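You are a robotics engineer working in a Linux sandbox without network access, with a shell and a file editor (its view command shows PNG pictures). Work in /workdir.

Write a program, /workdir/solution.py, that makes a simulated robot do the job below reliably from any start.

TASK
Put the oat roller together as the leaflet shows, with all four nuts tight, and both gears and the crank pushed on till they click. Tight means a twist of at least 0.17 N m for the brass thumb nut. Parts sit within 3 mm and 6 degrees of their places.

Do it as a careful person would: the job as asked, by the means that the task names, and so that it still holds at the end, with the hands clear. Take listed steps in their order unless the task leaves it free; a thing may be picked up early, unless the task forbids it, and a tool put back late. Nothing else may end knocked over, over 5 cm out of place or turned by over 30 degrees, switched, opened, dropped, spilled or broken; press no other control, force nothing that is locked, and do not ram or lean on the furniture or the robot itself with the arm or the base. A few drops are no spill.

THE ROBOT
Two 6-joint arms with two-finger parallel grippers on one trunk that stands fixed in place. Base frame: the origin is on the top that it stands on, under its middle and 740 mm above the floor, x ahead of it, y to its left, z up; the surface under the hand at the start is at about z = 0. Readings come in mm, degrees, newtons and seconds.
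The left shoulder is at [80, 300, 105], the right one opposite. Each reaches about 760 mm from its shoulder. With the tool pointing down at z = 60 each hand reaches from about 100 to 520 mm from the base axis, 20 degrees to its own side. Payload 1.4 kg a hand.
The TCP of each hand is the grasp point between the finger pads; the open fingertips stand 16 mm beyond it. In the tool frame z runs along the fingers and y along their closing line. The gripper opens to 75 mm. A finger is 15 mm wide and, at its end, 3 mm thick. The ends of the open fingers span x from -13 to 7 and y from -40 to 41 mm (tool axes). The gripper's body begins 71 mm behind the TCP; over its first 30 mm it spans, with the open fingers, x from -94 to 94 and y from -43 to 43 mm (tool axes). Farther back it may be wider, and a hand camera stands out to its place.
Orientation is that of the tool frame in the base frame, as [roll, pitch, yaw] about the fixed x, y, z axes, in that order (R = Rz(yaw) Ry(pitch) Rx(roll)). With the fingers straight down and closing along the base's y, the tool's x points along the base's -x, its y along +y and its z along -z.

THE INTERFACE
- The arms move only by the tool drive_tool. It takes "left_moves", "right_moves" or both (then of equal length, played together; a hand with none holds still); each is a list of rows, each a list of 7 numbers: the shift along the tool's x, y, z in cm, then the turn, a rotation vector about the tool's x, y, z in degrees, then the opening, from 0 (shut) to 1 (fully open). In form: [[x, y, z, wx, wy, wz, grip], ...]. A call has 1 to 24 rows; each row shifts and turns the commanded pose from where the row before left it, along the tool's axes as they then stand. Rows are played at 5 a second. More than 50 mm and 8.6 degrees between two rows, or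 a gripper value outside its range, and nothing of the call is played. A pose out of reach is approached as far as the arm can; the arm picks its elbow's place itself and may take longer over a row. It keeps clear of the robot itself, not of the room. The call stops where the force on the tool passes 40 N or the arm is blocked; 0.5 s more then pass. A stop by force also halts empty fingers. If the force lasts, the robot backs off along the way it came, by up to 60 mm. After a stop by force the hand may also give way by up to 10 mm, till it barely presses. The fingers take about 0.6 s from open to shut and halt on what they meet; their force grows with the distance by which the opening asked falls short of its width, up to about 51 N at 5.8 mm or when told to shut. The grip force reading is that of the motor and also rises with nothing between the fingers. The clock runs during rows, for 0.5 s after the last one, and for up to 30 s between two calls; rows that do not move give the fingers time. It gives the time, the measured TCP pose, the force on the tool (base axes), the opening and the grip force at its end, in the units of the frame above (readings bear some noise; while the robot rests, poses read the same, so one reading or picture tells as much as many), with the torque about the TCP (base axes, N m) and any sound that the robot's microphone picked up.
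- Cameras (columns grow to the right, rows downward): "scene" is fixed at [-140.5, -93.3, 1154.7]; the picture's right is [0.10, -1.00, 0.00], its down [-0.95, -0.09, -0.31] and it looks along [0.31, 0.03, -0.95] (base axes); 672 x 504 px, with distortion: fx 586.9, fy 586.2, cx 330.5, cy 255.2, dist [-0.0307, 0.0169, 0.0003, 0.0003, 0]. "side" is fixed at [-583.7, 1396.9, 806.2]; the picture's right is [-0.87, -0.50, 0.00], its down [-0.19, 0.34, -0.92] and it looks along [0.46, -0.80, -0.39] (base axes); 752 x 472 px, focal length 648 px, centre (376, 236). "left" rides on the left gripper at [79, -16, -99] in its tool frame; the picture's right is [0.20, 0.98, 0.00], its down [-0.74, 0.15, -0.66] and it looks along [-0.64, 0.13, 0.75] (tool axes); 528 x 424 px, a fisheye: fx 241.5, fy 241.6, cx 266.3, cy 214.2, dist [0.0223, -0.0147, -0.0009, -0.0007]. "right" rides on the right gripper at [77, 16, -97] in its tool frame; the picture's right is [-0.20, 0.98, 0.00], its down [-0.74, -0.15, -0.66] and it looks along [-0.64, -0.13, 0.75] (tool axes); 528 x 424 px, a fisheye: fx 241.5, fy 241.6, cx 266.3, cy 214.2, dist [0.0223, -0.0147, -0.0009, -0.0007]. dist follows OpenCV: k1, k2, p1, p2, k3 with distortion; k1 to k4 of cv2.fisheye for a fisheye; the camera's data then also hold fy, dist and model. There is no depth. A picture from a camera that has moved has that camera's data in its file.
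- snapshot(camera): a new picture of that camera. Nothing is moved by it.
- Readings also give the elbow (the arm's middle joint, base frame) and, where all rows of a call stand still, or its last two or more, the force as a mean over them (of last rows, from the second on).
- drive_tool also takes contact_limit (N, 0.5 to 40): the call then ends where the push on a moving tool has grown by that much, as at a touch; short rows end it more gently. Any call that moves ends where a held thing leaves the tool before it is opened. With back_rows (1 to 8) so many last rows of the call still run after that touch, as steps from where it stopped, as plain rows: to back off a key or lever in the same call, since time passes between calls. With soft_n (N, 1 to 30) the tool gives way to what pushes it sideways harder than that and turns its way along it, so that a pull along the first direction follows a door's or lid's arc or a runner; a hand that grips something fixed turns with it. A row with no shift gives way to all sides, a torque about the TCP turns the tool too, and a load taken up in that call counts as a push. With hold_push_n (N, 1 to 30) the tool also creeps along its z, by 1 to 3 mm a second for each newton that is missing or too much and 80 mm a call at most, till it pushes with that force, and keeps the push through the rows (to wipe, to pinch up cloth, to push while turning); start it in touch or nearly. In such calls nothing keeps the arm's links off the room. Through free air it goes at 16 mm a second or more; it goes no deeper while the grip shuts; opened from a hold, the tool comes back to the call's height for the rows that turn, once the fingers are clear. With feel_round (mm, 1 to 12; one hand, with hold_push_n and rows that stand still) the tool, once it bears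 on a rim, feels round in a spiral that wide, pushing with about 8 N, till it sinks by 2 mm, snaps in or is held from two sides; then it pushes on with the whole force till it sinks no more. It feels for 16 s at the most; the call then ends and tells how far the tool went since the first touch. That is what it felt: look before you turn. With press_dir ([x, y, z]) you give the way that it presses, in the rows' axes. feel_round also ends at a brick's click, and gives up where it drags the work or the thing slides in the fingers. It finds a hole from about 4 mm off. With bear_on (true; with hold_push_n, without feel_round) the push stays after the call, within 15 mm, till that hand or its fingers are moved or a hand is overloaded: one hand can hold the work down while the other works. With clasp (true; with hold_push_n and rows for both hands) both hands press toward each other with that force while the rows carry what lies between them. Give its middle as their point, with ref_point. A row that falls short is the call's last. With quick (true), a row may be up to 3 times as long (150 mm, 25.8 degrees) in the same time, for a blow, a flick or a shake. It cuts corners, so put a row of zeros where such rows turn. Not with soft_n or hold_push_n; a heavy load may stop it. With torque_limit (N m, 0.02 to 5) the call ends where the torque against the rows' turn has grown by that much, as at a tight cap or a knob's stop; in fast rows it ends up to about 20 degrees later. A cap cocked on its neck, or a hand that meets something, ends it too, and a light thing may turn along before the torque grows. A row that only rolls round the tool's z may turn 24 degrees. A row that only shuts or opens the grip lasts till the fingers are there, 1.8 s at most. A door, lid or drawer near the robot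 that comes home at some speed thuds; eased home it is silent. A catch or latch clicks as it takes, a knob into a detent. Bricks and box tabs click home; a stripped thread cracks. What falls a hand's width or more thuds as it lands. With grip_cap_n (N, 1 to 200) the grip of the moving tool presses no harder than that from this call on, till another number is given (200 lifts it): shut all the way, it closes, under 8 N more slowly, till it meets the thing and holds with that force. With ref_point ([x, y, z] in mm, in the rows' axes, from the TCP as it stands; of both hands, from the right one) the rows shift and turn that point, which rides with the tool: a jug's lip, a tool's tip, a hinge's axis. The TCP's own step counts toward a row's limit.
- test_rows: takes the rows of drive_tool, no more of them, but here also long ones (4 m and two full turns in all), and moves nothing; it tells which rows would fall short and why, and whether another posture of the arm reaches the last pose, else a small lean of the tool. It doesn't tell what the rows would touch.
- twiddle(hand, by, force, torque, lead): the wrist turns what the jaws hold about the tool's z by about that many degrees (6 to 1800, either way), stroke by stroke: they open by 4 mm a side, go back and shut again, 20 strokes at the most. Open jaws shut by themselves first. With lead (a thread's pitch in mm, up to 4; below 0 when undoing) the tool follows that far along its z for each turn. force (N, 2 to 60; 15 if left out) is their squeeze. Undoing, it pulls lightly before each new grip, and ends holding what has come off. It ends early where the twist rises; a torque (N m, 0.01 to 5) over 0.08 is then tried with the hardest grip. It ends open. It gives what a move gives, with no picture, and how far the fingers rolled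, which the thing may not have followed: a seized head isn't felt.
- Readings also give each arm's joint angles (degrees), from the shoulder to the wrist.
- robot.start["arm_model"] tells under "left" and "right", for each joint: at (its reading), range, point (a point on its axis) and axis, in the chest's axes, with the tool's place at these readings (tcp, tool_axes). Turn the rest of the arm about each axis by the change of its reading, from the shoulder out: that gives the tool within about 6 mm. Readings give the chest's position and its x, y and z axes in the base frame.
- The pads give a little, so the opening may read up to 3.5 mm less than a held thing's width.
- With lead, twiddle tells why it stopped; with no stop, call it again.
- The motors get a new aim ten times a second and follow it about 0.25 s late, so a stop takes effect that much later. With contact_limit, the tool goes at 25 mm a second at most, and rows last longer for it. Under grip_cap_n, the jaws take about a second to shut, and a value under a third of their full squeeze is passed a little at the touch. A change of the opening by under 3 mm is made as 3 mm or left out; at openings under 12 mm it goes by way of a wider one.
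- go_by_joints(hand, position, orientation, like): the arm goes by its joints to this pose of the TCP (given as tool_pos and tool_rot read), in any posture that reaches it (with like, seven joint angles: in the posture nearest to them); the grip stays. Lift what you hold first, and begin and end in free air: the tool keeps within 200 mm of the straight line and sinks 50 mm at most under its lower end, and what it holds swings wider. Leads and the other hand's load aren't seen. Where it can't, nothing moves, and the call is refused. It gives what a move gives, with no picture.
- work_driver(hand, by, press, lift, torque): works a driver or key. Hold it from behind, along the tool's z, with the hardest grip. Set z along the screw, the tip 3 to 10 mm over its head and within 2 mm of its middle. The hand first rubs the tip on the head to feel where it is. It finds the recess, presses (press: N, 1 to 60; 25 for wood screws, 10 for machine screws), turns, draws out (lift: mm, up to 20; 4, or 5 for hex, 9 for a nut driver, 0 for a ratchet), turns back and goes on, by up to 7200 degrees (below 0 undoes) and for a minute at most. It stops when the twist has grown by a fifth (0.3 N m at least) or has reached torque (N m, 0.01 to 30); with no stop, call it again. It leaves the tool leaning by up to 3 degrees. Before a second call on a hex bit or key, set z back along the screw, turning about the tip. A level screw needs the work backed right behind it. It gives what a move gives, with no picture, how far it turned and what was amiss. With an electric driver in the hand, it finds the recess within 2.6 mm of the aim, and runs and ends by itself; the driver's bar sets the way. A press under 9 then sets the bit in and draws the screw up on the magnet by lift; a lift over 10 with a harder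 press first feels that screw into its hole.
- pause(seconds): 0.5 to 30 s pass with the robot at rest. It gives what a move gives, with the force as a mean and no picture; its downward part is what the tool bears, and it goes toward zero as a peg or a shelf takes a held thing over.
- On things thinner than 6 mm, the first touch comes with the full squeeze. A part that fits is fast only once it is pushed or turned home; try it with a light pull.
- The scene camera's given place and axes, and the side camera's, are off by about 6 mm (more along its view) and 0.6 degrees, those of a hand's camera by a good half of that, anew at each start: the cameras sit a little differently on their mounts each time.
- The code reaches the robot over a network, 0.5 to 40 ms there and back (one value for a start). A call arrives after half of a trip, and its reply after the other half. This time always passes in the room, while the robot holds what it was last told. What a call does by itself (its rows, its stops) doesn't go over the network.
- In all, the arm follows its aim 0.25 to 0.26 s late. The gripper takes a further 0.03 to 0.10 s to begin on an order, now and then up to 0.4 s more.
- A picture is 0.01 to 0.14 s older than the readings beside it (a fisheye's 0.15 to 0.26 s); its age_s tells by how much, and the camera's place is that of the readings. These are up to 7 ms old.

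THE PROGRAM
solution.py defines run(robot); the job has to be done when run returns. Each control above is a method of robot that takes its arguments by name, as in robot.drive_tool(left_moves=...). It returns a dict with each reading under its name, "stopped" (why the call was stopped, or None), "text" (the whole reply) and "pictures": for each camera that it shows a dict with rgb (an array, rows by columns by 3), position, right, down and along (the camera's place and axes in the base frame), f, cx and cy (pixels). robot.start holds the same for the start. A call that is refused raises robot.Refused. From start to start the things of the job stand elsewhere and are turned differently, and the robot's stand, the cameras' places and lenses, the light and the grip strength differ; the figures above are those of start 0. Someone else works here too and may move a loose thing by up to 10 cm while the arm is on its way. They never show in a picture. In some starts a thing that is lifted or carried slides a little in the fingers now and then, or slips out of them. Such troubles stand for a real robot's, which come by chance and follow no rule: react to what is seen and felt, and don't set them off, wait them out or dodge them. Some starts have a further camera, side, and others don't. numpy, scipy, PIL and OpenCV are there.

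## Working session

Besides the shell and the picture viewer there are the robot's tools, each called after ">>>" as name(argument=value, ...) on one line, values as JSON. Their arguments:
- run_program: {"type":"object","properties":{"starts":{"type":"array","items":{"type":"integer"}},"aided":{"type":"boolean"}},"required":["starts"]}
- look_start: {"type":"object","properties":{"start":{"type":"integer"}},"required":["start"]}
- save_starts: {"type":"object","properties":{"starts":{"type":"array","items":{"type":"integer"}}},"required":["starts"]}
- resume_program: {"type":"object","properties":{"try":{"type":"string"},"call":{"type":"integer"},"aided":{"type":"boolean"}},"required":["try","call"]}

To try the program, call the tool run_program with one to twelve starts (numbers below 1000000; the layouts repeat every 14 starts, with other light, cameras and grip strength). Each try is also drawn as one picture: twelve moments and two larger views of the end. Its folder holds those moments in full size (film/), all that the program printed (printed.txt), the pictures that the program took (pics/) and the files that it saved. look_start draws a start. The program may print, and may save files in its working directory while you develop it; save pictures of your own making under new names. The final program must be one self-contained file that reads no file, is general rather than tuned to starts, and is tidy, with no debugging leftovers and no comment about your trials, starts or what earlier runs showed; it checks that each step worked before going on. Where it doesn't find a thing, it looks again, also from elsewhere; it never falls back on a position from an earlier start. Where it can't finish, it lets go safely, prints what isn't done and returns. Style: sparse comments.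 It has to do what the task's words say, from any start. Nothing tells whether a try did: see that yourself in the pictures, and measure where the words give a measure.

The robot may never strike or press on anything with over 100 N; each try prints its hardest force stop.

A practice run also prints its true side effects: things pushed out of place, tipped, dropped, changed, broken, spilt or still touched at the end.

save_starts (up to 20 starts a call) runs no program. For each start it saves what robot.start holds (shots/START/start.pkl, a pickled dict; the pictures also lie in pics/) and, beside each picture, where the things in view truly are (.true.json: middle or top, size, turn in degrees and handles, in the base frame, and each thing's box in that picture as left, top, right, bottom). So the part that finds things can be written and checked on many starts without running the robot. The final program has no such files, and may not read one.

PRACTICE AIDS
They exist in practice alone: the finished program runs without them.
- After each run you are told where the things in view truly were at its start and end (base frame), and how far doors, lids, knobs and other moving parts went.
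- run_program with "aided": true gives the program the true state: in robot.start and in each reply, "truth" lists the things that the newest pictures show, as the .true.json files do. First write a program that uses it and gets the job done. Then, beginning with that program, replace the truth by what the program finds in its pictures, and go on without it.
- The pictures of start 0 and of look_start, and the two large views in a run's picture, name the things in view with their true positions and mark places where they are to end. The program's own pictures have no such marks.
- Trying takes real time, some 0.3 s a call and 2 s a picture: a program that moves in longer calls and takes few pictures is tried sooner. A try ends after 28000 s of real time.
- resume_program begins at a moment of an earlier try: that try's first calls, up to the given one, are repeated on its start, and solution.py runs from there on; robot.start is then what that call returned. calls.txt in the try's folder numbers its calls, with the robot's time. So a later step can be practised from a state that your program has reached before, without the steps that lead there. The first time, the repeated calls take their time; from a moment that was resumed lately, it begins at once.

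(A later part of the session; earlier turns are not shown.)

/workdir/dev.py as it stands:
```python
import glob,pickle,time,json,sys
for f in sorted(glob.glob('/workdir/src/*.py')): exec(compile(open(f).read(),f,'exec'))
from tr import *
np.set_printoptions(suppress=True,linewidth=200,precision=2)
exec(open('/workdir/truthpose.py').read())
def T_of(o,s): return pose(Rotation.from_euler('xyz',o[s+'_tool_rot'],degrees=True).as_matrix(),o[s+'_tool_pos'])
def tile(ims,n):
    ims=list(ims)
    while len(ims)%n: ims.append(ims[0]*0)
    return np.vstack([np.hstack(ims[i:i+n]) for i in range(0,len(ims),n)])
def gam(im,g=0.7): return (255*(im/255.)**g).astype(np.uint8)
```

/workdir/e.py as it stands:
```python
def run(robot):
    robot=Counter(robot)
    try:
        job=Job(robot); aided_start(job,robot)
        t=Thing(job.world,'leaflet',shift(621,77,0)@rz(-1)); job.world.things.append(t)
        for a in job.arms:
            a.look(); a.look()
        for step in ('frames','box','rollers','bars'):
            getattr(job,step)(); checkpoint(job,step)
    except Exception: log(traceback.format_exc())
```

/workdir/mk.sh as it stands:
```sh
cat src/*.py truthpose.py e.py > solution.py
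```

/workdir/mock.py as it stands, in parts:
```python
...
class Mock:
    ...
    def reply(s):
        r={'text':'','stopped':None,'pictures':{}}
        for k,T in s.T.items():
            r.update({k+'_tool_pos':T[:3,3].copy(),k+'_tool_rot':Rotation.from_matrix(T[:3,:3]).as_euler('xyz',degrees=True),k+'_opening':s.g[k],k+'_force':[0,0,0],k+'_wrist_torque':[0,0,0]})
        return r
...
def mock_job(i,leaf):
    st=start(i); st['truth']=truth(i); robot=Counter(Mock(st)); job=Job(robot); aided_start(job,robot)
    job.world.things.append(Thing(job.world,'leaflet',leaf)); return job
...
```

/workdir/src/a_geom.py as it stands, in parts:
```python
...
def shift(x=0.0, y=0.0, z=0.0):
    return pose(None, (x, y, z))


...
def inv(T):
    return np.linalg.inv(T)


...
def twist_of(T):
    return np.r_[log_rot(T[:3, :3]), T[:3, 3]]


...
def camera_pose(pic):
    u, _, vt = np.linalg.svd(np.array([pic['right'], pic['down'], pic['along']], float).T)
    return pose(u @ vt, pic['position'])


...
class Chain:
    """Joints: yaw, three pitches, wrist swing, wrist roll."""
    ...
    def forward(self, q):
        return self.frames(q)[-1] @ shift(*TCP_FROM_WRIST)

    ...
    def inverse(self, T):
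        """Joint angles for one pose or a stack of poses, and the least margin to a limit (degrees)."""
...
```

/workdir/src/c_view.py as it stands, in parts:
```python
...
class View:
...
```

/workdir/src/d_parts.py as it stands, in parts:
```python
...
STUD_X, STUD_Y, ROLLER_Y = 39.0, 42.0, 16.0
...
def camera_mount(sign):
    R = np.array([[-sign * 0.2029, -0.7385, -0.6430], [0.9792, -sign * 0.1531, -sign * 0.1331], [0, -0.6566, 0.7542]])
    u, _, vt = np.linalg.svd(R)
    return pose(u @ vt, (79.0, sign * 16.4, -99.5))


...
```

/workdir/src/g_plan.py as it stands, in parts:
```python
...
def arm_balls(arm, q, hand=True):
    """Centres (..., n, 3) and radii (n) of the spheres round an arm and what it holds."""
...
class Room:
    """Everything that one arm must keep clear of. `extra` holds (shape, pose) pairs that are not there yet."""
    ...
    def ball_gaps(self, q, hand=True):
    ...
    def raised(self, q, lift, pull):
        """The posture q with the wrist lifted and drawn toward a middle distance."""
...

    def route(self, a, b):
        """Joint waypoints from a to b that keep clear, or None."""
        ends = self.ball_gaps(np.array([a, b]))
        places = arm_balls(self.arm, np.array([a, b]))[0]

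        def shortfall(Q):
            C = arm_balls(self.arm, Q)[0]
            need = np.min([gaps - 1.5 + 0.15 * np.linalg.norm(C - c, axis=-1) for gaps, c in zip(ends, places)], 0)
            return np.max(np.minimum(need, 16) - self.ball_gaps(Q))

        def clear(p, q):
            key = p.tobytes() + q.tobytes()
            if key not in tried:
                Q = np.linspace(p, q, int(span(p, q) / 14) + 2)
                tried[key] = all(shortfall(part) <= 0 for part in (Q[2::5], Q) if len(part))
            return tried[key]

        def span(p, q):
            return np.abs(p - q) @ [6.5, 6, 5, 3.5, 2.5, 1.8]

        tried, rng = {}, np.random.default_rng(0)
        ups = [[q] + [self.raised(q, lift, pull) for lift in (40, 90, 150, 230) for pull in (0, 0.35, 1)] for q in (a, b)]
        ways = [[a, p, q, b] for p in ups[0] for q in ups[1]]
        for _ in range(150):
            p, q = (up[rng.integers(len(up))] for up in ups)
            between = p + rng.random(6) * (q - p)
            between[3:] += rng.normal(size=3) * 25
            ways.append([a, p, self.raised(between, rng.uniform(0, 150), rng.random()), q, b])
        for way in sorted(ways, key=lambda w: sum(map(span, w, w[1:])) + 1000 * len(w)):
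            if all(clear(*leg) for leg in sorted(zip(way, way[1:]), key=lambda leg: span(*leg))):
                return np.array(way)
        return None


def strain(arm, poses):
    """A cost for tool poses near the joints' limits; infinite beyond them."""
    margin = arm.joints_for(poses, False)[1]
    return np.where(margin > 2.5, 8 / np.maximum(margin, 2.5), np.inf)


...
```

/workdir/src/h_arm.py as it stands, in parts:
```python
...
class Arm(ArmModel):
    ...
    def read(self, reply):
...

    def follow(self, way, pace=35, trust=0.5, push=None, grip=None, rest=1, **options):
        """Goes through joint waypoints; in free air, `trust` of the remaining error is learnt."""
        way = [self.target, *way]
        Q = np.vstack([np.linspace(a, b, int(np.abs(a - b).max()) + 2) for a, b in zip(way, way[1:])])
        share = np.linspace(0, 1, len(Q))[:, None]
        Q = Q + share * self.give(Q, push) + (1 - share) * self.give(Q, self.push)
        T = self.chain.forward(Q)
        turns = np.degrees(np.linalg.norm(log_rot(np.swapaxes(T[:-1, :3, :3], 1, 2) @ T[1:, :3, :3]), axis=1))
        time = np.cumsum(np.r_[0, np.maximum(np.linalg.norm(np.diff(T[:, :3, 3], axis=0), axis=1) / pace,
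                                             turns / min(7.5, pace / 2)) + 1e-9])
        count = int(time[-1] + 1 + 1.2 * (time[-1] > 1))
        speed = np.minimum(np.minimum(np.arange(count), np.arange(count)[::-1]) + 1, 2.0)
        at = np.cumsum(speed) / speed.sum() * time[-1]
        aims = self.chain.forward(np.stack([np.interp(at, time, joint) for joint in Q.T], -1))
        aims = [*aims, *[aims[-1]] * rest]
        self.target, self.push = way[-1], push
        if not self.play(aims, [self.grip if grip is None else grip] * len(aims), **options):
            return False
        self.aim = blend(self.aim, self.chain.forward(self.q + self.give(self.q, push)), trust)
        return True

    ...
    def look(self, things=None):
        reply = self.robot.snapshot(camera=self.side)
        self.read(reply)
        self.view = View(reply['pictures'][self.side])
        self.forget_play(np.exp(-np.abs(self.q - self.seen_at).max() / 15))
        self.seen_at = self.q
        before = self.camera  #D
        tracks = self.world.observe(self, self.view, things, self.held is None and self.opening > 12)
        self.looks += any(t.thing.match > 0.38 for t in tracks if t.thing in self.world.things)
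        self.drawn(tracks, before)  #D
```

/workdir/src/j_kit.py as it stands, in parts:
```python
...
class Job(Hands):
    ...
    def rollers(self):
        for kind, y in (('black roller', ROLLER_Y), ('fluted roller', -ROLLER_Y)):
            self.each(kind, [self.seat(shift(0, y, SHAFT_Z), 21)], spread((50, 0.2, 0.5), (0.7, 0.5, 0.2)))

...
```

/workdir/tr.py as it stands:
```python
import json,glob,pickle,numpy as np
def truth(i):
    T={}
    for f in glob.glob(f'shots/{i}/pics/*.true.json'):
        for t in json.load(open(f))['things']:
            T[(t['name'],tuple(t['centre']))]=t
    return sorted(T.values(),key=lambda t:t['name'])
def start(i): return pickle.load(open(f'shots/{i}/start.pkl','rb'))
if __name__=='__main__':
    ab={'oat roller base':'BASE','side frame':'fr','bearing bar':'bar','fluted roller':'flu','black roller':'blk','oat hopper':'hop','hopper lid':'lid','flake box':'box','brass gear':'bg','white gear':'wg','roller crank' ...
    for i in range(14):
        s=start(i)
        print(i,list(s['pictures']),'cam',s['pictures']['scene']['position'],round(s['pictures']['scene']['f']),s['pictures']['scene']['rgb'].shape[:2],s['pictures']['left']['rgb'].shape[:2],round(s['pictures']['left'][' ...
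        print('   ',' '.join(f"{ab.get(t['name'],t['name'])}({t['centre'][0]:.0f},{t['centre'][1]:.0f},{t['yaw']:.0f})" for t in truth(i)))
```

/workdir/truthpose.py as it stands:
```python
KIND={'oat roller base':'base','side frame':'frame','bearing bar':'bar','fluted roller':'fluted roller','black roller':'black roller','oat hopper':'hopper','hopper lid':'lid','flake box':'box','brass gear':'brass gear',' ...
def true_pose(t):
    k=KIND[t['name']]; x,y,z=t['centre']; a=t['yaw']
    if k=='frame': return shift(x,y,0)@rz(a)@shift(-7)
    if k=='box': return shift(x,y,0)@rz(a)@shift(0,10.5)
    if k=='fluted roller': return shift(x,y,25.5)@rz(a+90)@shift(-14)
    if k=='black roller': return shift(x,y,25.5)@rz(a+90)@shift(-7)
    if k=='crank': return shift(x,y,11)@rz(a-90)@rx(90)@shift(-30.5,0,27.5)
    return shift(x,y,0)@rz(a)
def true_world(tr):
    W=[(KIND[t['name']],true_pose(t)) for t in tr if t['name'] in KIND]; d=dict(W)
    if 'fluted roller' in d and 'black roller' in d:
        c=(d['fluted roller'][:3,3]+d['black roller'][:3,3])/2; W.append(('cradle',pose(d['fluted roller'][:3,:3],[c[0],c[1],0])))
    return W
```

```bash
cd /workdir; cat > t2.py <<'E'
exec(open('mock.py').read().split("if __name__")[0])
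job=mock_job(4,shift(621,77,0))
log=lambda *a:None
try:
    for step in ('frames','box','rollers','bars'): getattr(job,step)()
except Trouble: pass
A=job.arms[0]; R=Room(A); q=np.array([-20,-28,95,55,90,0.]); print(A.target,job.arms[1].q)
for x in (A.target,q):
    g=R.ball_gaps(x[None])[0]; C,r=arm_balls(A,x); i=np.argsort(g)[:6]; print(i,g[i],C[i])
for lift in (40,90,150):
  for pull in (0,.35,1):
    p=R.raised(A.target,lift,pull); print(lift,pull,p,R.ball_gaps(np.linspace(A.target,p,8)).min(1),R.ball_gaps(np.linspace(p,q,8)).min(1))
E
python3 t2.py
```

```text
0 0.4 things 17
[ 53.01  12.7  133.75 -35.37  69.35  76.79] [-20. -28.  95.  55.  90.  -0.]
[123 124 111 112   0   1] [ 4.05  7.95  8.25 12.41 20.   20.  ] [[ 258.82 -115.41   86.44]
 [ 262.49 -131.22   83.71]
 [ 258.49 -132.1   132.77]
 [ 262.2  -146.03  124.85]
 [  88.96  262.98  232.14]
 [  95.18  255.    278.55]]
[0 1 2 3 4 5] [20. 20. 20. 20. 20. 20.] [[ 21.11 287.13 219.74]
 [  0.07 279.64 261.66]
 [-20.97 272.14 303.59]
 [-38.24 265.99 338.01]
 [-47.99 262.65 387.94]
 [-17.09 274.03 412.76]]
40 0 [ 53.01   6.71 129.6  -25.22  69.35  76.79] [ 4.05  4.03  4.01  4.71  7.01 10.41 14.33 14.91] [14.91 20.   20.   20.   20.   20.   20.   20.  ]
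40 0.35 [ 53.01   4.3  132.29 -25.51  69.35  76.79] [ 4.05  4.26  4.6   5.54  6.33  9.12 13.19 13.74] [13.74 20.   20.   20.   20.   20.   20.   20.  ]
40 1 [ 53.01  -0.32 137.11 -25.71  69.35  76.79] [ 4.05  5.08  3.25  3.19  7.   12.75 19.21 20.  ] [20. 20. 20. 20. 20. 20. 20. 20.]
90 0 [ 53.01   1.49 122.55 -12.95  69.35  76.79] [ 4.05  3.94  8.08 14.9  18.38 20.   20.   20.  ] [20. 20. 20. 20. 20. 20. 20. 20.]
90 0.35 [ 53.01  -1.05 125.1  -12.96  69.35  76.79] [ 4.05  4.04  8.45 14.58 17.3  20.   20.   20.  ] [20. 20. 20. 20. 20. 20. 20. 20.]
90 1 [ 53.01  -5.89 129.61 -12.64  69.35  76.79] [ 4.05  4.63  8.05 13.5  18.24 20.   20.   20.  ] [20. 20. 20. 20. 20. 20. 20. 20.]
150 0 [ 53.01  -1.58 111.57   1.09  69.35  76.79] [ 4.05  5.78 15.19 20.   20.   20.   20.   20.  ] [20. 20. 20. 20. 20. 20. 20. 20.]
150 0.35 [ 53.01  -4.14 114.     1.22  69.35  76.79] [ 4.05  5.73 15.16 20.   20.   20.   20.   20.  ] [20. 20. 20. 20. 20. 20. 20. 20.]
150 1 [ 53.01  -8.95 118.23   1.8   69.35  76.79] [ 4.05  6.05 15.2  20.   20.   20.   20.   20.  ] [20. 20. 20. 20. 20. 20. 20. 20.]
```

```bash
cd /workdir; python3 - <<'E'
p='src/g_plan.py'; s=open(p).read()
a=s.index("    def route(self, a, b):"); b=s.index("def strain(")
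s=s[:a]+'''    def route(self, a, b):
        """Joint waypoints from a to b that keep clear, or None."""
        ends = self.ball_gaps(np.array([a, b]))
        places = arm_balls(self.arm, np.array([a, b]))[0]

        def shortfall(Q, margin):
            C = arm_balls(self.arm, Q)[0]
            need = [gaps - 2 + 0.2 * np.maximum(np.linalg.norm(C - c, axis=-1) - 45, 0) for gaps, c in zip(ends, places)]
            return np.max(np.minimum(np.minimum(*need), margin) - self.ball_gaps(Q))

        def clear(p, q, margin):
            key = p.tobytes(), q.tobytes(), margin
            if key not in tried:
                Q = np.linspace(p, q, int(span(p, q) / 14) + 2)
                tried[key] = all(shortfall(part, margin) <= 0 for part in (Q[2::5], Q) if len(part))
            return tried[key]

        def span(p, q):
            return np.abs(p - q) @ [6.5, 6, 5, 3.5, 2.5, 1.8]

        def exits(q):
            back, margin = self.arm.chain.inverse(self.arm.chain.forward(q) @ shift(z=-50))
            lifted = [self.raised(q, lift, pull) for lift in (40, 90, 150, 230) for pull in (0, 0.35, 1)]
            return [q] + lifted + [back] * int(margin > 2)

        tried, rng, ups = {}, np.random.default_rng(0), (exits(a), exits(b))
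        ways = [[a, p, q, b] for p, q in product(*ups)]
        for _ in range(200):
            p, q = (up[rng.integers(len(up))] for up in ups)
            between = p + rng.random(6) * (q - p) + rng.normal(size=6) * [8, 0, 0, 25, 25, 25]
            ways.append([a, p, self.raised(between, rng.uniform(0, 150), rng.random()), q, b])
        ways.sort(key=lambda w: sum(map(span, w, w[1:])) + 1000 * len(w))
        for margin, way in product((16, 6), ways):
            if all(clear(p, q, margin) for p, q in sorted(zip(way, way[1:]), key=lambda leg: span(*leg))):
                return np.array(way)
        return None


'''+s[b:]
open(p,'w').write(s)
p='src/j_kit.py'; s=open(p).read()
s=s.replace("(('black roller', ROLLER_Y), ('fluted roller', -ROLLER_Y))","(('fluted roller', -ROLLER_Y), ('black roller', ROLLER_Y))")
open(p,'w').write(s)
E
python3 mock.py 2>&1 | cut -c1-220 | tail -40; sh mk.sh
```

```text
0 0.3 things 17
0 1.5 PICK frame left [ 104. -102.    0.] tool z [ 0.11 -0.72 -0.68] x [-0.11  0.67 -0.73] centre [ 0.  0. 68.] cost 0.7302479338842974 (np.float64(0.49445492519509754), np.int64(0), 6)
6 2.0 CARRY frame 0.576491078086925 tool z [-0.01 -0.73 -0.68]
13 2.3 SEATED frame 0.9 [-0. -0. -0. -0.  0. -0.]
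13 2.7 relay frame [8, 15] 756
13 2.8 PICK frame left [467. 261.   0.] tool z [ 0.  0. -1.] x [ 0.09 -1.    0.  ] centre [ 0.  0. 68.] cost 0.0 (np.float64(1.5112214139698166), np.int64(0), 6)
19 3.1 CARRY frame 0.5122448762483909 tool z [-0. -0. -1.]
24 3.4 PICK frame left [157.  88.   0.] tool z [-0.17 -0.62 -0.77] x [ 0.2   0.74 -0.64] centre [ 0.  0. 68.] cost 0.5289256198347108 (np.float64(0.5040231162662056), np.int64(0), 6)
29 3.5 CARRY frame 0.453375133261925 tool z [-0.01 -0.64 -0.77]
36 3.7 SEATED frame 0.9 [ 0.  0.  0.  0.  0. -0.]
36 4.2 PICK box left [472. -88.   0.] tool z [ 0.5  -0.03 -0.87] x [-0.86  0.06 -0.5 ] centre [  0.  -74.5  23. ] cost 0.7975206611570247 (np.float64(0.9401239509195469), np.int64(0), 6)
41 4.5 CARRY box 0.7265864429958988 tool z [-0.01 -0.5  -0.87]
48 4.9 SEATED box 0.9 [ 0.  -0.   0.   0.1  0.  -0. ]
48 5.6 PICK fluted roller right [ 232. -380.   26.] tool z [ 0.  0. -1.] x [ 0. -1.  0.] centre [0. 0. 0.] cost 0.0 (np.float64(0.7530568368381494), np.int64(0), 6)
54 6.0 CARRY fluted roller 1.0618077979510478 tool z [ 0.01  0.34 -0.94]
61 7.2 SEATED fluted roller 0.9 [-0.4 -0.  -0.   0.   0.  -0. ]
61 8.3 PICK black roller right [ 292. -378.   26.] tool z [-0.17  0.26 -0.95] x [-0.04 -0.97 -0.25] centre [0. 0. 0.] cost 0.07438016528925619 (np.float64(1.293659331602078), np.int64(35), 6)
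66 8.8 CARRY black roller 1.6244837409991202 tool z [ 0.27  0.83 -0.48]
73 9.4 SEATED black roller 0.9 [-0.3 -0.   0.  -0.   0.  -0. ]
73 15.3 PICK bar right [338.  17.   0.] tool z [ 0.25 -0.06 -0.97] x [-0.94  0.22 -0.26] centre [  0. -46.   8.] cost 0.5743801652892562 (np.float64(0.8926437021486596), np.int64(1), 6)
78 16.2 CARRY bar 1.1704824109844107 tool z [ 0.    0.26 -0.97]
85 16.4 SEATED bar 0.9 [-0.  0. -0.  0.  0. -0.]
85 17.8 PICK bar right [287. 168.   0.] tool z [ 0.01  0.5  -0.87] x [-0.02 -0.87 -0.5 ] centre [ 0. 41.  8.] cost 0.7975206611570247 (np.float64(1.1620282055520423), np.int64(0), 6)
90 18.0 CARRY bar 1.0017347714565068 tool z [ 0.01  0.5  -0.87]
97 18.3 SEATED bar 0.9 [-0. -0. -0.  0.  0. -0.]
47 763
```

>>> run_program(starts=[4], aided=true)

```text
start 4: the program ran to its end; ended at 0 s after 1 calls; force stops 0; side effects: none; picture: runs/008_start4/film.png
truly, at the start (base frame, mm): oat roller base middle [277.0, -183.0, 62.0], turned 179.0 degrees; side frame middle [112.0, -100.0, 41.0], turned 9.0 degrees; bearing bar middle [287.0, 168.0, 11.0], turned -1.0 degrees; side frame middle [475.0, 261.0, 41.0], turned 5.0 degrees; bearing bar middle [337.0, 17.0, 11.0], turned -103.0 degrees; fluted roller middle [233.0, -394.0, 26.0], turned -180.0 degrees; black roller middle [293.0, -386.0, 26.0], turned -180.0 degrees; oat hopper middle [517.0, -214.0, 38.0], turned 57.0 degrees; hopper lid middle [502.0, -442.0, 17.0], turned 65.0 degrees; flake box middle [463.0, -86.0, 20.0], turned -94.0 degrees; brass gear middle [249.0, -666.0, 6.0], turned -7.0 degrees; white gear middle [368.0, -297.0, 6.0], turned 129.0 degrees; roller crank middle [170.0, -580.0, 11.0], turned -16.0 degrees; brass thumb nut middle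 [201.0, 253.0, 8.0], turned -12.0 degrees; brass thumb nut middle [540.0, 17.0, 8.0], turned 107.0 degrees; brass thumb nut middle [312.0, 274.0, 8.0], turned -173.0 degrees
truly, at the end (base frame, mm): oat roller base middle [277.0, -183.0, 62.0], turned 179.0 degrees; side frame middle [112.0, -100.0, 41.0], turned 9.0 degrees; bearing bar middle [287.0, 168.0, 11.0], turned -1.0 degrees; side frame middle [475.0, 261.0, 41.0], turned 5.0 degrees; bearing bar middle [337.0, 17.0, 11.0], turned -103.0 degrees; fluted roller middle [233.0, -394.0, 26.0], turned -180.0 degrees; black roller middle [293.0, -386.0, 26.0], turned -180.0 degrees; oat hopper middle [517.0, -214.0, 38.0], turned 57.0 degrees; hopper lid middle [502.0, -442.0, 17.0], turned 65.0 degrees; flake box middle [463.0, -86.0, 20.0], turned -94.0 degrees; brass gear middle [249.0, -666.0, 6.0], turned -7.0 degrees; white gear middle [368.0, -297.0, 6.0], turned 129.0 degrees; roller crank middle [170.0, -580.0, 11.0], turned -16.0 degrees; brass thumb nut middle [201.0, 253.0, 8.0], turned -12.0 degrees; brass thumb nut middle [540.0, 17.0, 8.0], turned 107.0 degrees; brass thumb nut middle [312.0, 274.0, 8.0], turned -173.0 degrees
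```

```bash
cd /workdir; cat runs/008_start4/log.txt
```

```text
0 0 things 17
1 1 Traceback (most recent call last):
  File "solution.py", line 1708, in run
    a.look(); a.look()
    ~~~~~~^^
  File "solution.py", line 1281, in look
    self.read(reply)
    ~~~~~~~~~^^^^^^^
  File "solution.py", line 1185, in read
    R = Rotation.from_euler('xyz', reply[self.side + '_tool_rot'], degrees=True).as_matrix()
                                   ~~~~~^^^^^^^^^^^^^^^^^^^^^^^^^
KeyError: 'left_tool_rot'
```

```bash
cd /workdir; cat > t2.py <<'E'
exec(open('dev.py').read())
S=pickle.load(open('runs/004_start0/shots.pkl','rb'))+pickle.load(open('runs/003_start0/shots.pkl','rb'))[:26]
s0=start(0); print({k:v for k,v in s0['pictures']['left'].items() if k!='rgb'})
for side in('left','right'):
  M=inv(T_of(s0,side))@camera_pose(s0['pictures'][side]); print(side,twist_of(inv(camera_mount(Chain(side).sign))@M)*[57,57,57,1,1,1])
  for x in S:
    if x['cam']==side and x['tag']!='grip': print(x['tag'],twist_of(inv(T_of(x['o'],side))@camera_pose(x['pic'])@inv(M))*[57,57,57,1,1,1],x['pic'].get('age_s'))
E
python3 t2.py
```

```text
{'position': array([319.2, 282.6, 233.2]), 'right': array([-0.21,  0.98, -0.  ]), 'down': array([0.74, 0.16, 0.66]), 'along': array([ 0.64,  0.13, -0.76]), 'f': 241.5, 'cx': 266.3, 'cy': 214.2, 'fy': 241.6, 'dist': array([ 0.02, -0.01, -0.  , -0.  ]), 'model': 'fisheye', 'age_s': 0.211}
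left [-0.02  0.01 -0.08  0.81  0.76 -0.05]
open [-0.06  0.03 -0.05 -0.9   0.01  0.67] 0.217
open [-0.04  0.02 -0.08 -0.65 -0.16  0.65] 0.211
open [-0.08  0.04 -0.03 -0.52 -0.45  0.54] 0.196
open [-0.07  0.06 -0.06 -0.48 -0.44  0.57] 0.214
open [-0.04  0.06  0.01 -0.46 -0.53  0.66] 0.208
open [-0.04  0.02 -0.01 -0.45 -0.43  0.57] 0.203
open [-0.03  0.03  0.01 -0.43 -0.49  0.59] 0.197
leaf0_57 [-0.16  0.06 -0.04 -0.47  0.22  1.02] 0.197
leaf0_160 [-0.08  0.05  0.01 -0.41  0.22  0.79] 0.191
leaf1_368 [-0.04  0.05  0.02 -0.47  0.18  0.56] 0.22
leaf1_265 [-0.09  0.02 -0.02 -0.79  0.27  0.43] 0.214
leaf1_160 [-0.14  0.02 -0.02 -0.63  0.45  0.76] 0.199
leaf1_57 [-0.05  0.06  0.02 -0.3   0.45  0.97] 0.204
leaf2_57 [-0.05  0.05  0.02 -0.44  0.26  0.8 ] 0.198
leaf2_160 [-0.13  0.02 -0.02 -0.28  0.34  0.62] 0.203
leaf2_265 [-0.06 -0.03  0.01 -0.67  0.24  0.76] 0.197
leaf2_368 [-0.08  0.04 -0.02 -0.32  0.21  1.09] 0.192
bar [ 0.01  0.06 -0.06 -0.07  0.14 -0.12] 0.194
bar [-0.05 -0.   -0.03 -0.37  0.15  0.2 ] 0.199
bar [-0.05  0.07 -0.06 -0.79 -0.52  0.93] 0.201
bar [-0.11  0.   -0.    0.57 -0.19 -0.53] 0.216
bar [-0.04  0.06 -0.09 -0.49 -1.36  0.01] 0.211
frame [-0.06  0.04 -0.03  0.2   0.22  0.09] 0.213
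frame [-0.09  0.01 -0.07  0.03  0.41  0.1 ] 0.196
frame [-0.09  0.06  0.   -0.75 -0.15  0.97] 0.211
frame [-0.08 -0.01 -0.02  0.46 -0.06 -0.48] 0.214
frame [ 0.    0.01 -0.06 -0.7  -1.02 -0.28] 0.208
frame [-0.11  0.06 -0.04 -0.1   0.23  0.31] 0.213
nut [ 0.01  0.05  0.01  0.45  0.28 -0.02] 0.215
nut [-0.13 -0.03 -0.03  0.02  0.64 -0.13] 0.207
nut [-0.08  0.01 -0.05 -0.39  0.12  0.61] 0.202
box [-0.05 -0.01 -0.01  0.4   0.21  0.23] 0.193
box [ 0.02  0.06 -0.02 -0.64 -0.87 -0.16] 0.196
right [-0.    0.02 -0.07 -0.13 -0.74  3.19]
open [-0.1  -0.02 -0.05 -0.1  -0.02 -0.65] 0.166
open [-0.11 -0.03 -0.04 -0.15 -0.16 -0.33] 0.184
open [-0.   -0.07 -0.02 -0.15 -0.19 -0.29] 0.155
open [ 0.   -0.07 -0.01 -0.27 -0.27 -0.25] 0.173
open [ 0.01 -0.07  0.01 -0.24 -0.2  -0.26] 0.168
open [-0.    0.02 -0.02 -0.21 -0.28 -0.3 ] 0.163
open [-0.    0.02 -0.01 -0.21 -0.29 -0.3 ] 0.157
stud [-0.05 -0.07 -0.07  0.22  0.18  0.03] 0.183
stud [-0.05 -0.03 -0.08 -0.04  0.42  0.04] 0.177
stud [-0.01  0.03 -0.04 -0.24  0.47  0.13] 0.162
lift [ 0.01 -0.07 -0.01 -0.17  0.46  0.14] 0.164
```

```bash
cd /workdir; cat > t2.py <<'E'
exec(open('dev.py').read())
S=pickle.load(open('runs/004_start0/shots.pkl','rb'))+pickle.load(open('runs/003_start0/shots.pkl','rb'))
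for side in('left','right'):
  X=[x for x in S if x['cam']==side and x['tag']!='grip']
  A=np.vstack([np.c_[T_of(x['o'],side)[:3,:3],np.eye(3)] for x in X]); b=np.concatenate([x['pic']['position']-x['o'][side+'_tool_pos'] for x in X])
  c=np.linalg.lstsq(A,b,rcond=None)[0]; print(c,(A@c-b).reshape(-1,3).std(0))
E
python3 t2.py
python3 - <<'E'
p='/workdir/src/h_arm.py'; s=open(p).read()
s=s.replace('''        reply = self.robot.snapshot(camera=self.side)
        self.read(reply)
        self.view = View(reply['pictures'][self.side])
''','''        self.view = View(self.robot.snapshot(camera=self.side)['pictures'][self.side])
''').replace("grip=None, rest=1,","grip=None, rest=2,")
open(p,'w').write(s)
E
sh mk.sh
```

```text
[ 79.   -16.4  -99.35   0.48   0.95   0.69] [0.14 0.17 0.18]
[ 76.64  15.89 -96.53  -0.84  -0.13  -0.02] [0.17 0.17 0.17]
```

>>> run_program(starts=[4], aided=true)

```text
start 4: the program ran to its end; ended at 92 s after 60 calls; force stops 0; side effects: none; picture: runs/009_start4/film.png
truly, at the start (base frame, mm): oat roller base middle [277.0, -183.0, 62.0], turned 179.0 degrees; side frame middle [112.0, -100.0, 41.0], turned 9.0 degrees; bearing bar middle [287.0, 168.0, 11.0], turned -1.0 degrees; side frame middle [475.0, 261.0, 41.0], turned 5.0 degrees; bearing bar middle [337.0, 17.0, 11.0], turned -103.0 degrees; fluted roller middle [233.0, -394.0, 26.0], turned -180.0 degrees; black roller middle [293.0, -386.0, 26.0], turned -180.0 degrees; oat hopper middle [517.0, -214.0, 38.0], turned 57.0 degrees; hopper lid middle [502.0, -442.0, 17.0], turned 65.0 degrees; flake box middle [463.0, -86.0, 20.0], turned -94.0 degrees; brass gear middle [249.0, -666.0, 6.0], turned -7.0 degrees; white gear middle [368.0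, -297.0, 6.0], turned 129.0 degrees; roller crank middle [170.0, -580.0, 11.0], turned -16.0 degrees; brass thumb nut middle [201.0, 253.0, 8.0], turned -12.0 degrees; brass thumb nut middle [540.0, 17.0, 8.0], turned 107.0 degrees; brass thumb nut middle [312.0, 274.0, 8.0], turned -173.0 degrees
truly, at the end (base frame, mm): oat roller base middle [277.0, -183.0, 62.0], turned 179.0 degrees; side frame middle [324.0, -184.0, 61.0], turned -1.0 degrees; bearing bar middle [287.0, 168.0, 11.0], turned -1.0 degrees; side frame middle [152.0, 93.0, 49.0], turned 165.0 degrees; bearing bar middle [337.0, 17.0, 11.0], turned -103.0 degrees; fluted roller middle [233.0, -394.0, 26.0], turned -180.0 degrees; black roller middle [293.0, -386.0, 26.0], turned -180.0 degrees; oat hopper middle [517.0, -214.0, 38.0], turned 57.0 degrees; hopper lid middle [502.0, -442.0, 17.0], turned 65.0 degrees; flake box middle [463.0, -86.0, 20.0], turned -94.0 degrees; brass gear middle [249.0, -666.0, 6.0], turned -7.0 degrees; white gear middle [368.0, -297.0, 6.0], turned 129.0 degrees; roller crank middle [170.0, -580.0, 11.0], turned -16.0 degrees; brass thumb nut middle [201.0, 253.0, 8.0], turned -12.0 degrees; brass thumb nut middle [540.0, 17.0, 8.0], turned 107.0 degrees; brass thumb nut middle [312.0, 274.0, 8.0], turned -173.0 degrees
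```

```bash
cd /workdir; cut -c1-240 runs/009_start4/log.txt
```

```text
0 0 things 17
1 2   look left pic1 [10.5  3.2] bar88 fra88 bar89 box70 nut98 nut95 F72
2 3   look left pic2 [0.2 0. ] bar91 fra89 bar87 box69 nut98 nut96 F71
3 5   look right pic3 [3.  2.3] bas83 bar98 flu100 bla66 hop79 lid85 box84 whi64 nut95 cra74 F93
4 7   look right pic4 [0.1 0. ] bas83 bar98 flu100 bla69 hop80 lid93 box84 whi62 nut97 cra72 F93
4 9 PICK frame left [ 106. -101.    0.] tool z [ 0.11 -0.72 -0.68] x [-0.11  0.67 -0.73] centre [ 0.  0. 68.] cost 0.7302479338842974 (np.float64(0.4350770009411621), np.int64(0), 6)
7 17   look left pic7 [7.8 1.8] bas71 fra79 flu76 bla59 box69 whi63 cra59 F95
9 20   look left pic9 [1.  0.2] bas65 fra75 bla54 box73 whi64 cra45 F85
12 24 settle [ 0.44 -0.26  0.  ]
13 26 closed 15.9 for 15.8 rel [ 0.1 -0.2  0.  -0.2  0.4  0.2]
15 30   look left pic15 [1.  0.3] bas63 fra74 bla60 box76 whi61 cra61
15 30 in hand [-0.4 -0.3  0.4 -1.4 -0.1 -0. ] 0.7590204700770159 F [ 0.55 -0.49 -4.8 ] [-0.04  0.02  0.01]
15 31 CARRY frame 0.7079198813368928 tool z [-0.01 -0.73 -0.68]
17 41   look left pic17 [3.1 0.2] bas71 fra79 flu75 bla67 hop72 lid81 cra69
17 41 in hand [-0.4 -0.1  0.3 -1.5 -0.1 -0.1] 0.8063033123096006 F [-3.29  3.3  -5.88] [0.   0.   0.04]
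19 45   look left pic19 [1.2 0.2] bas71 fra79 flu84 bla59 hop73 lid83 cra74
25 61 settle [-0.03 -0.72  1.78]
26 66 bite (0, 0) left 99.9 of 106.0 F [ 1.87 -2.45  1.1 ] [-0.01  0.08  0.  ] off [ 0.4  0.3  0.1 -1.1  0.7 99.9]
27 77 down F [1.15 0.2  2.11] [-0.01 -0.01  0.05] off [ 0.1  0.3 -0.  -1.8  1.6  0.4]
30 83   look left pic30 [2.  0.1] bas69 fra54 flu78 bla66 hop73 lid66 box67 whi88 cra63 F95
30 84 SEATED frame 0.5817625025700786 [ 0.1 -0.1  0.3  0.6 -0.3 -0. ]
30 84 relay frame [8, 16] 738
30 84 PICK frame left [469. 261.  -0.] tool z [-0.  0. -1.] x [ 0.08 -1.   -0.  ] centre [ 0.  0. 68.] cost 0.0 (np.float64(2.043166819448217), np.int64(0), 6)
33 95   look left pic33 [0.5 0.3] bar91 fra85 nut95 nut93 F99
35 98   look left pic35 [0.2 0.1] bar91 fra84 nut91 nut95 F92
39 101 settle [ 0.    0.03 -1.07]
40 104 closed 15.9 for 15.8 rel [-0.  -0.3  0.   0.  -0.   1.1]
42 109   look left pic42 [0.2 0.1] bar88 fra78 nut95 nut92
42 109 in hand [-0.1 -0.  -0.  -0.9 -0.1  1.4] 0.8013953437210947 F [-2.61 -0.08 -4.57] [ 0.    0.04 -0.04]
42 109 CARRY frame 0.5454093736401813 tool z [ 0. -0. -1.]
45 126   look left pic45 [1.9 0.4] bas66 fra73 bar95 fra77 bar93 box72 nut83
45 126 in hand [-0.1 -0.  -0.1 -0.9 -0.1  1.2] 0.797021171770191 F [ 0.63 -0.65 -2.68] [0.01 0.03 0.02]
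49 137   look left pic49 [0.7 0.1] bas68 fra74 bar95 fra52 bar89 box73 nut89 F88
49 137 PICK frame left [156.  88.   0.] tool z [-0.17 -0.62 -0.77] x [ 0.2   0.74 -0.64] centre [ 0.  0. 68.] cost 0.5289256198347108 (np.float64(0.5209164275069148), np.int64(0), 6)
51 141   look left pic51 [1.1 0.2] bas68 fra68 bar92 fra56 bar81 box67 F80
53 145   look left pic53 [0.5 0.3] bas65 fra73 bar99 fra59 bar79 box64 F82
57 151 settle [ 0.46  0.02 -0.19]
58 152 closed 18.5 for 15.8 rel [ 0.   0.1 -0.2  0.2  0.4  0.1]
60 155 Traceback (most recent call last):
  File "solution.py", line 1708, in run
    getattr(job,step)(); checkpoint(job,step)
    ~~~~~~~~~~~~~~~~~^^
  File "solution.py", line 1593, in frames
    self.each('frame', [self.seat(rz(a) @ shift(STUD_X, 0, PLATE), STUD_TOP - PLATE) for a in (0, 180)], spread((0.1, 0.1, 0.8), (0.6, 0.6, 0.1)))
    ~~~~~~~~~^^^^^^^^^^^^^^^^^^^^^^^^^^^^^^^^^^^^^^^^^^^^^^^^^^^^^^^^^^^^^^^^^^^^^^^^^^^^^^^^^^^^^^^^^^^^^^^^^^^^^^^^^^^^^^^^^^^^^^^^^^^^^^^^^^^^^
  File "solution.py", line 1590, in each
    locators.pop(self.drop_in(self.loose(kind), locators, play))
                 ~~~~~~~~~~~~^^^^^^^^^^^^^^^^^^^^^^^^^^^^^^^^^^
  File "solution.py", line 1574, in drop_in
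    arm, thing, k = self.fetch(things, locators)
                    ~~~~~~~~~~^^^^^^^^^^^^^^^^^^
  File "solution.py", line 1564, in fetch
    self.pick(arm, thing, first, i)
    ~~~~~~~~~^^^^^^^^^^^^^^^^^^^^^^
  File "solution.py", line 1410, in pick
    raise Trouble('the grip on the %s failed' % thing.kind)
<run_path>.Trouble: the grip on the frame failed
```

```bash
cd /workdir; ls; wc -l src/*.py *.py
```

```text
ba1.pkl
ba1.py
ba2.pkl
ba2.py
ba_lib.py
col.py
dev.py
dims.py
e.py
exp_lib.py
fing.py
kin1.py
kin2.py
kin3.py
lib0.py
mk.sh
mkx.sh
mock.py
ov.py
ov2.py
pics
runs
seatpaths.pkl
shots
solution.py
src
start0
t1.py
t2.py
t3.py
t4.py
tr.py
truthpose.py
v
vw.py
   231 src/a_geom.py
   137 src/b_shape.py
    66 src/c_view.py
   123 src/d_parts.py
   396 src/e_world.py
   208 src/g_plan.py
   125 src/h_arm.py
   194 src/i_job.py
   123 src/j_kit.py
    82 src/z_dev.py
    40 ba1.py
    55 ba2.py
    21 ba_lib.py
    10 col.py
    11 dev.py
    68 dims.py
    10 e.py
    43 exp_lib.py
    51 fing.py
    21 kin1.py
    18 kin2.py
    12 kin3.py
    31 lib0.py
    37 mock.py
     7 ov.py
     5 ov2.py
  1709 solution.py
    14 t1.py
     6 t2.py
    29 t3.py
    15 t4.py
    14 tr.py
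    14 truthpose.py
    15 vw.py
  3941 total
```

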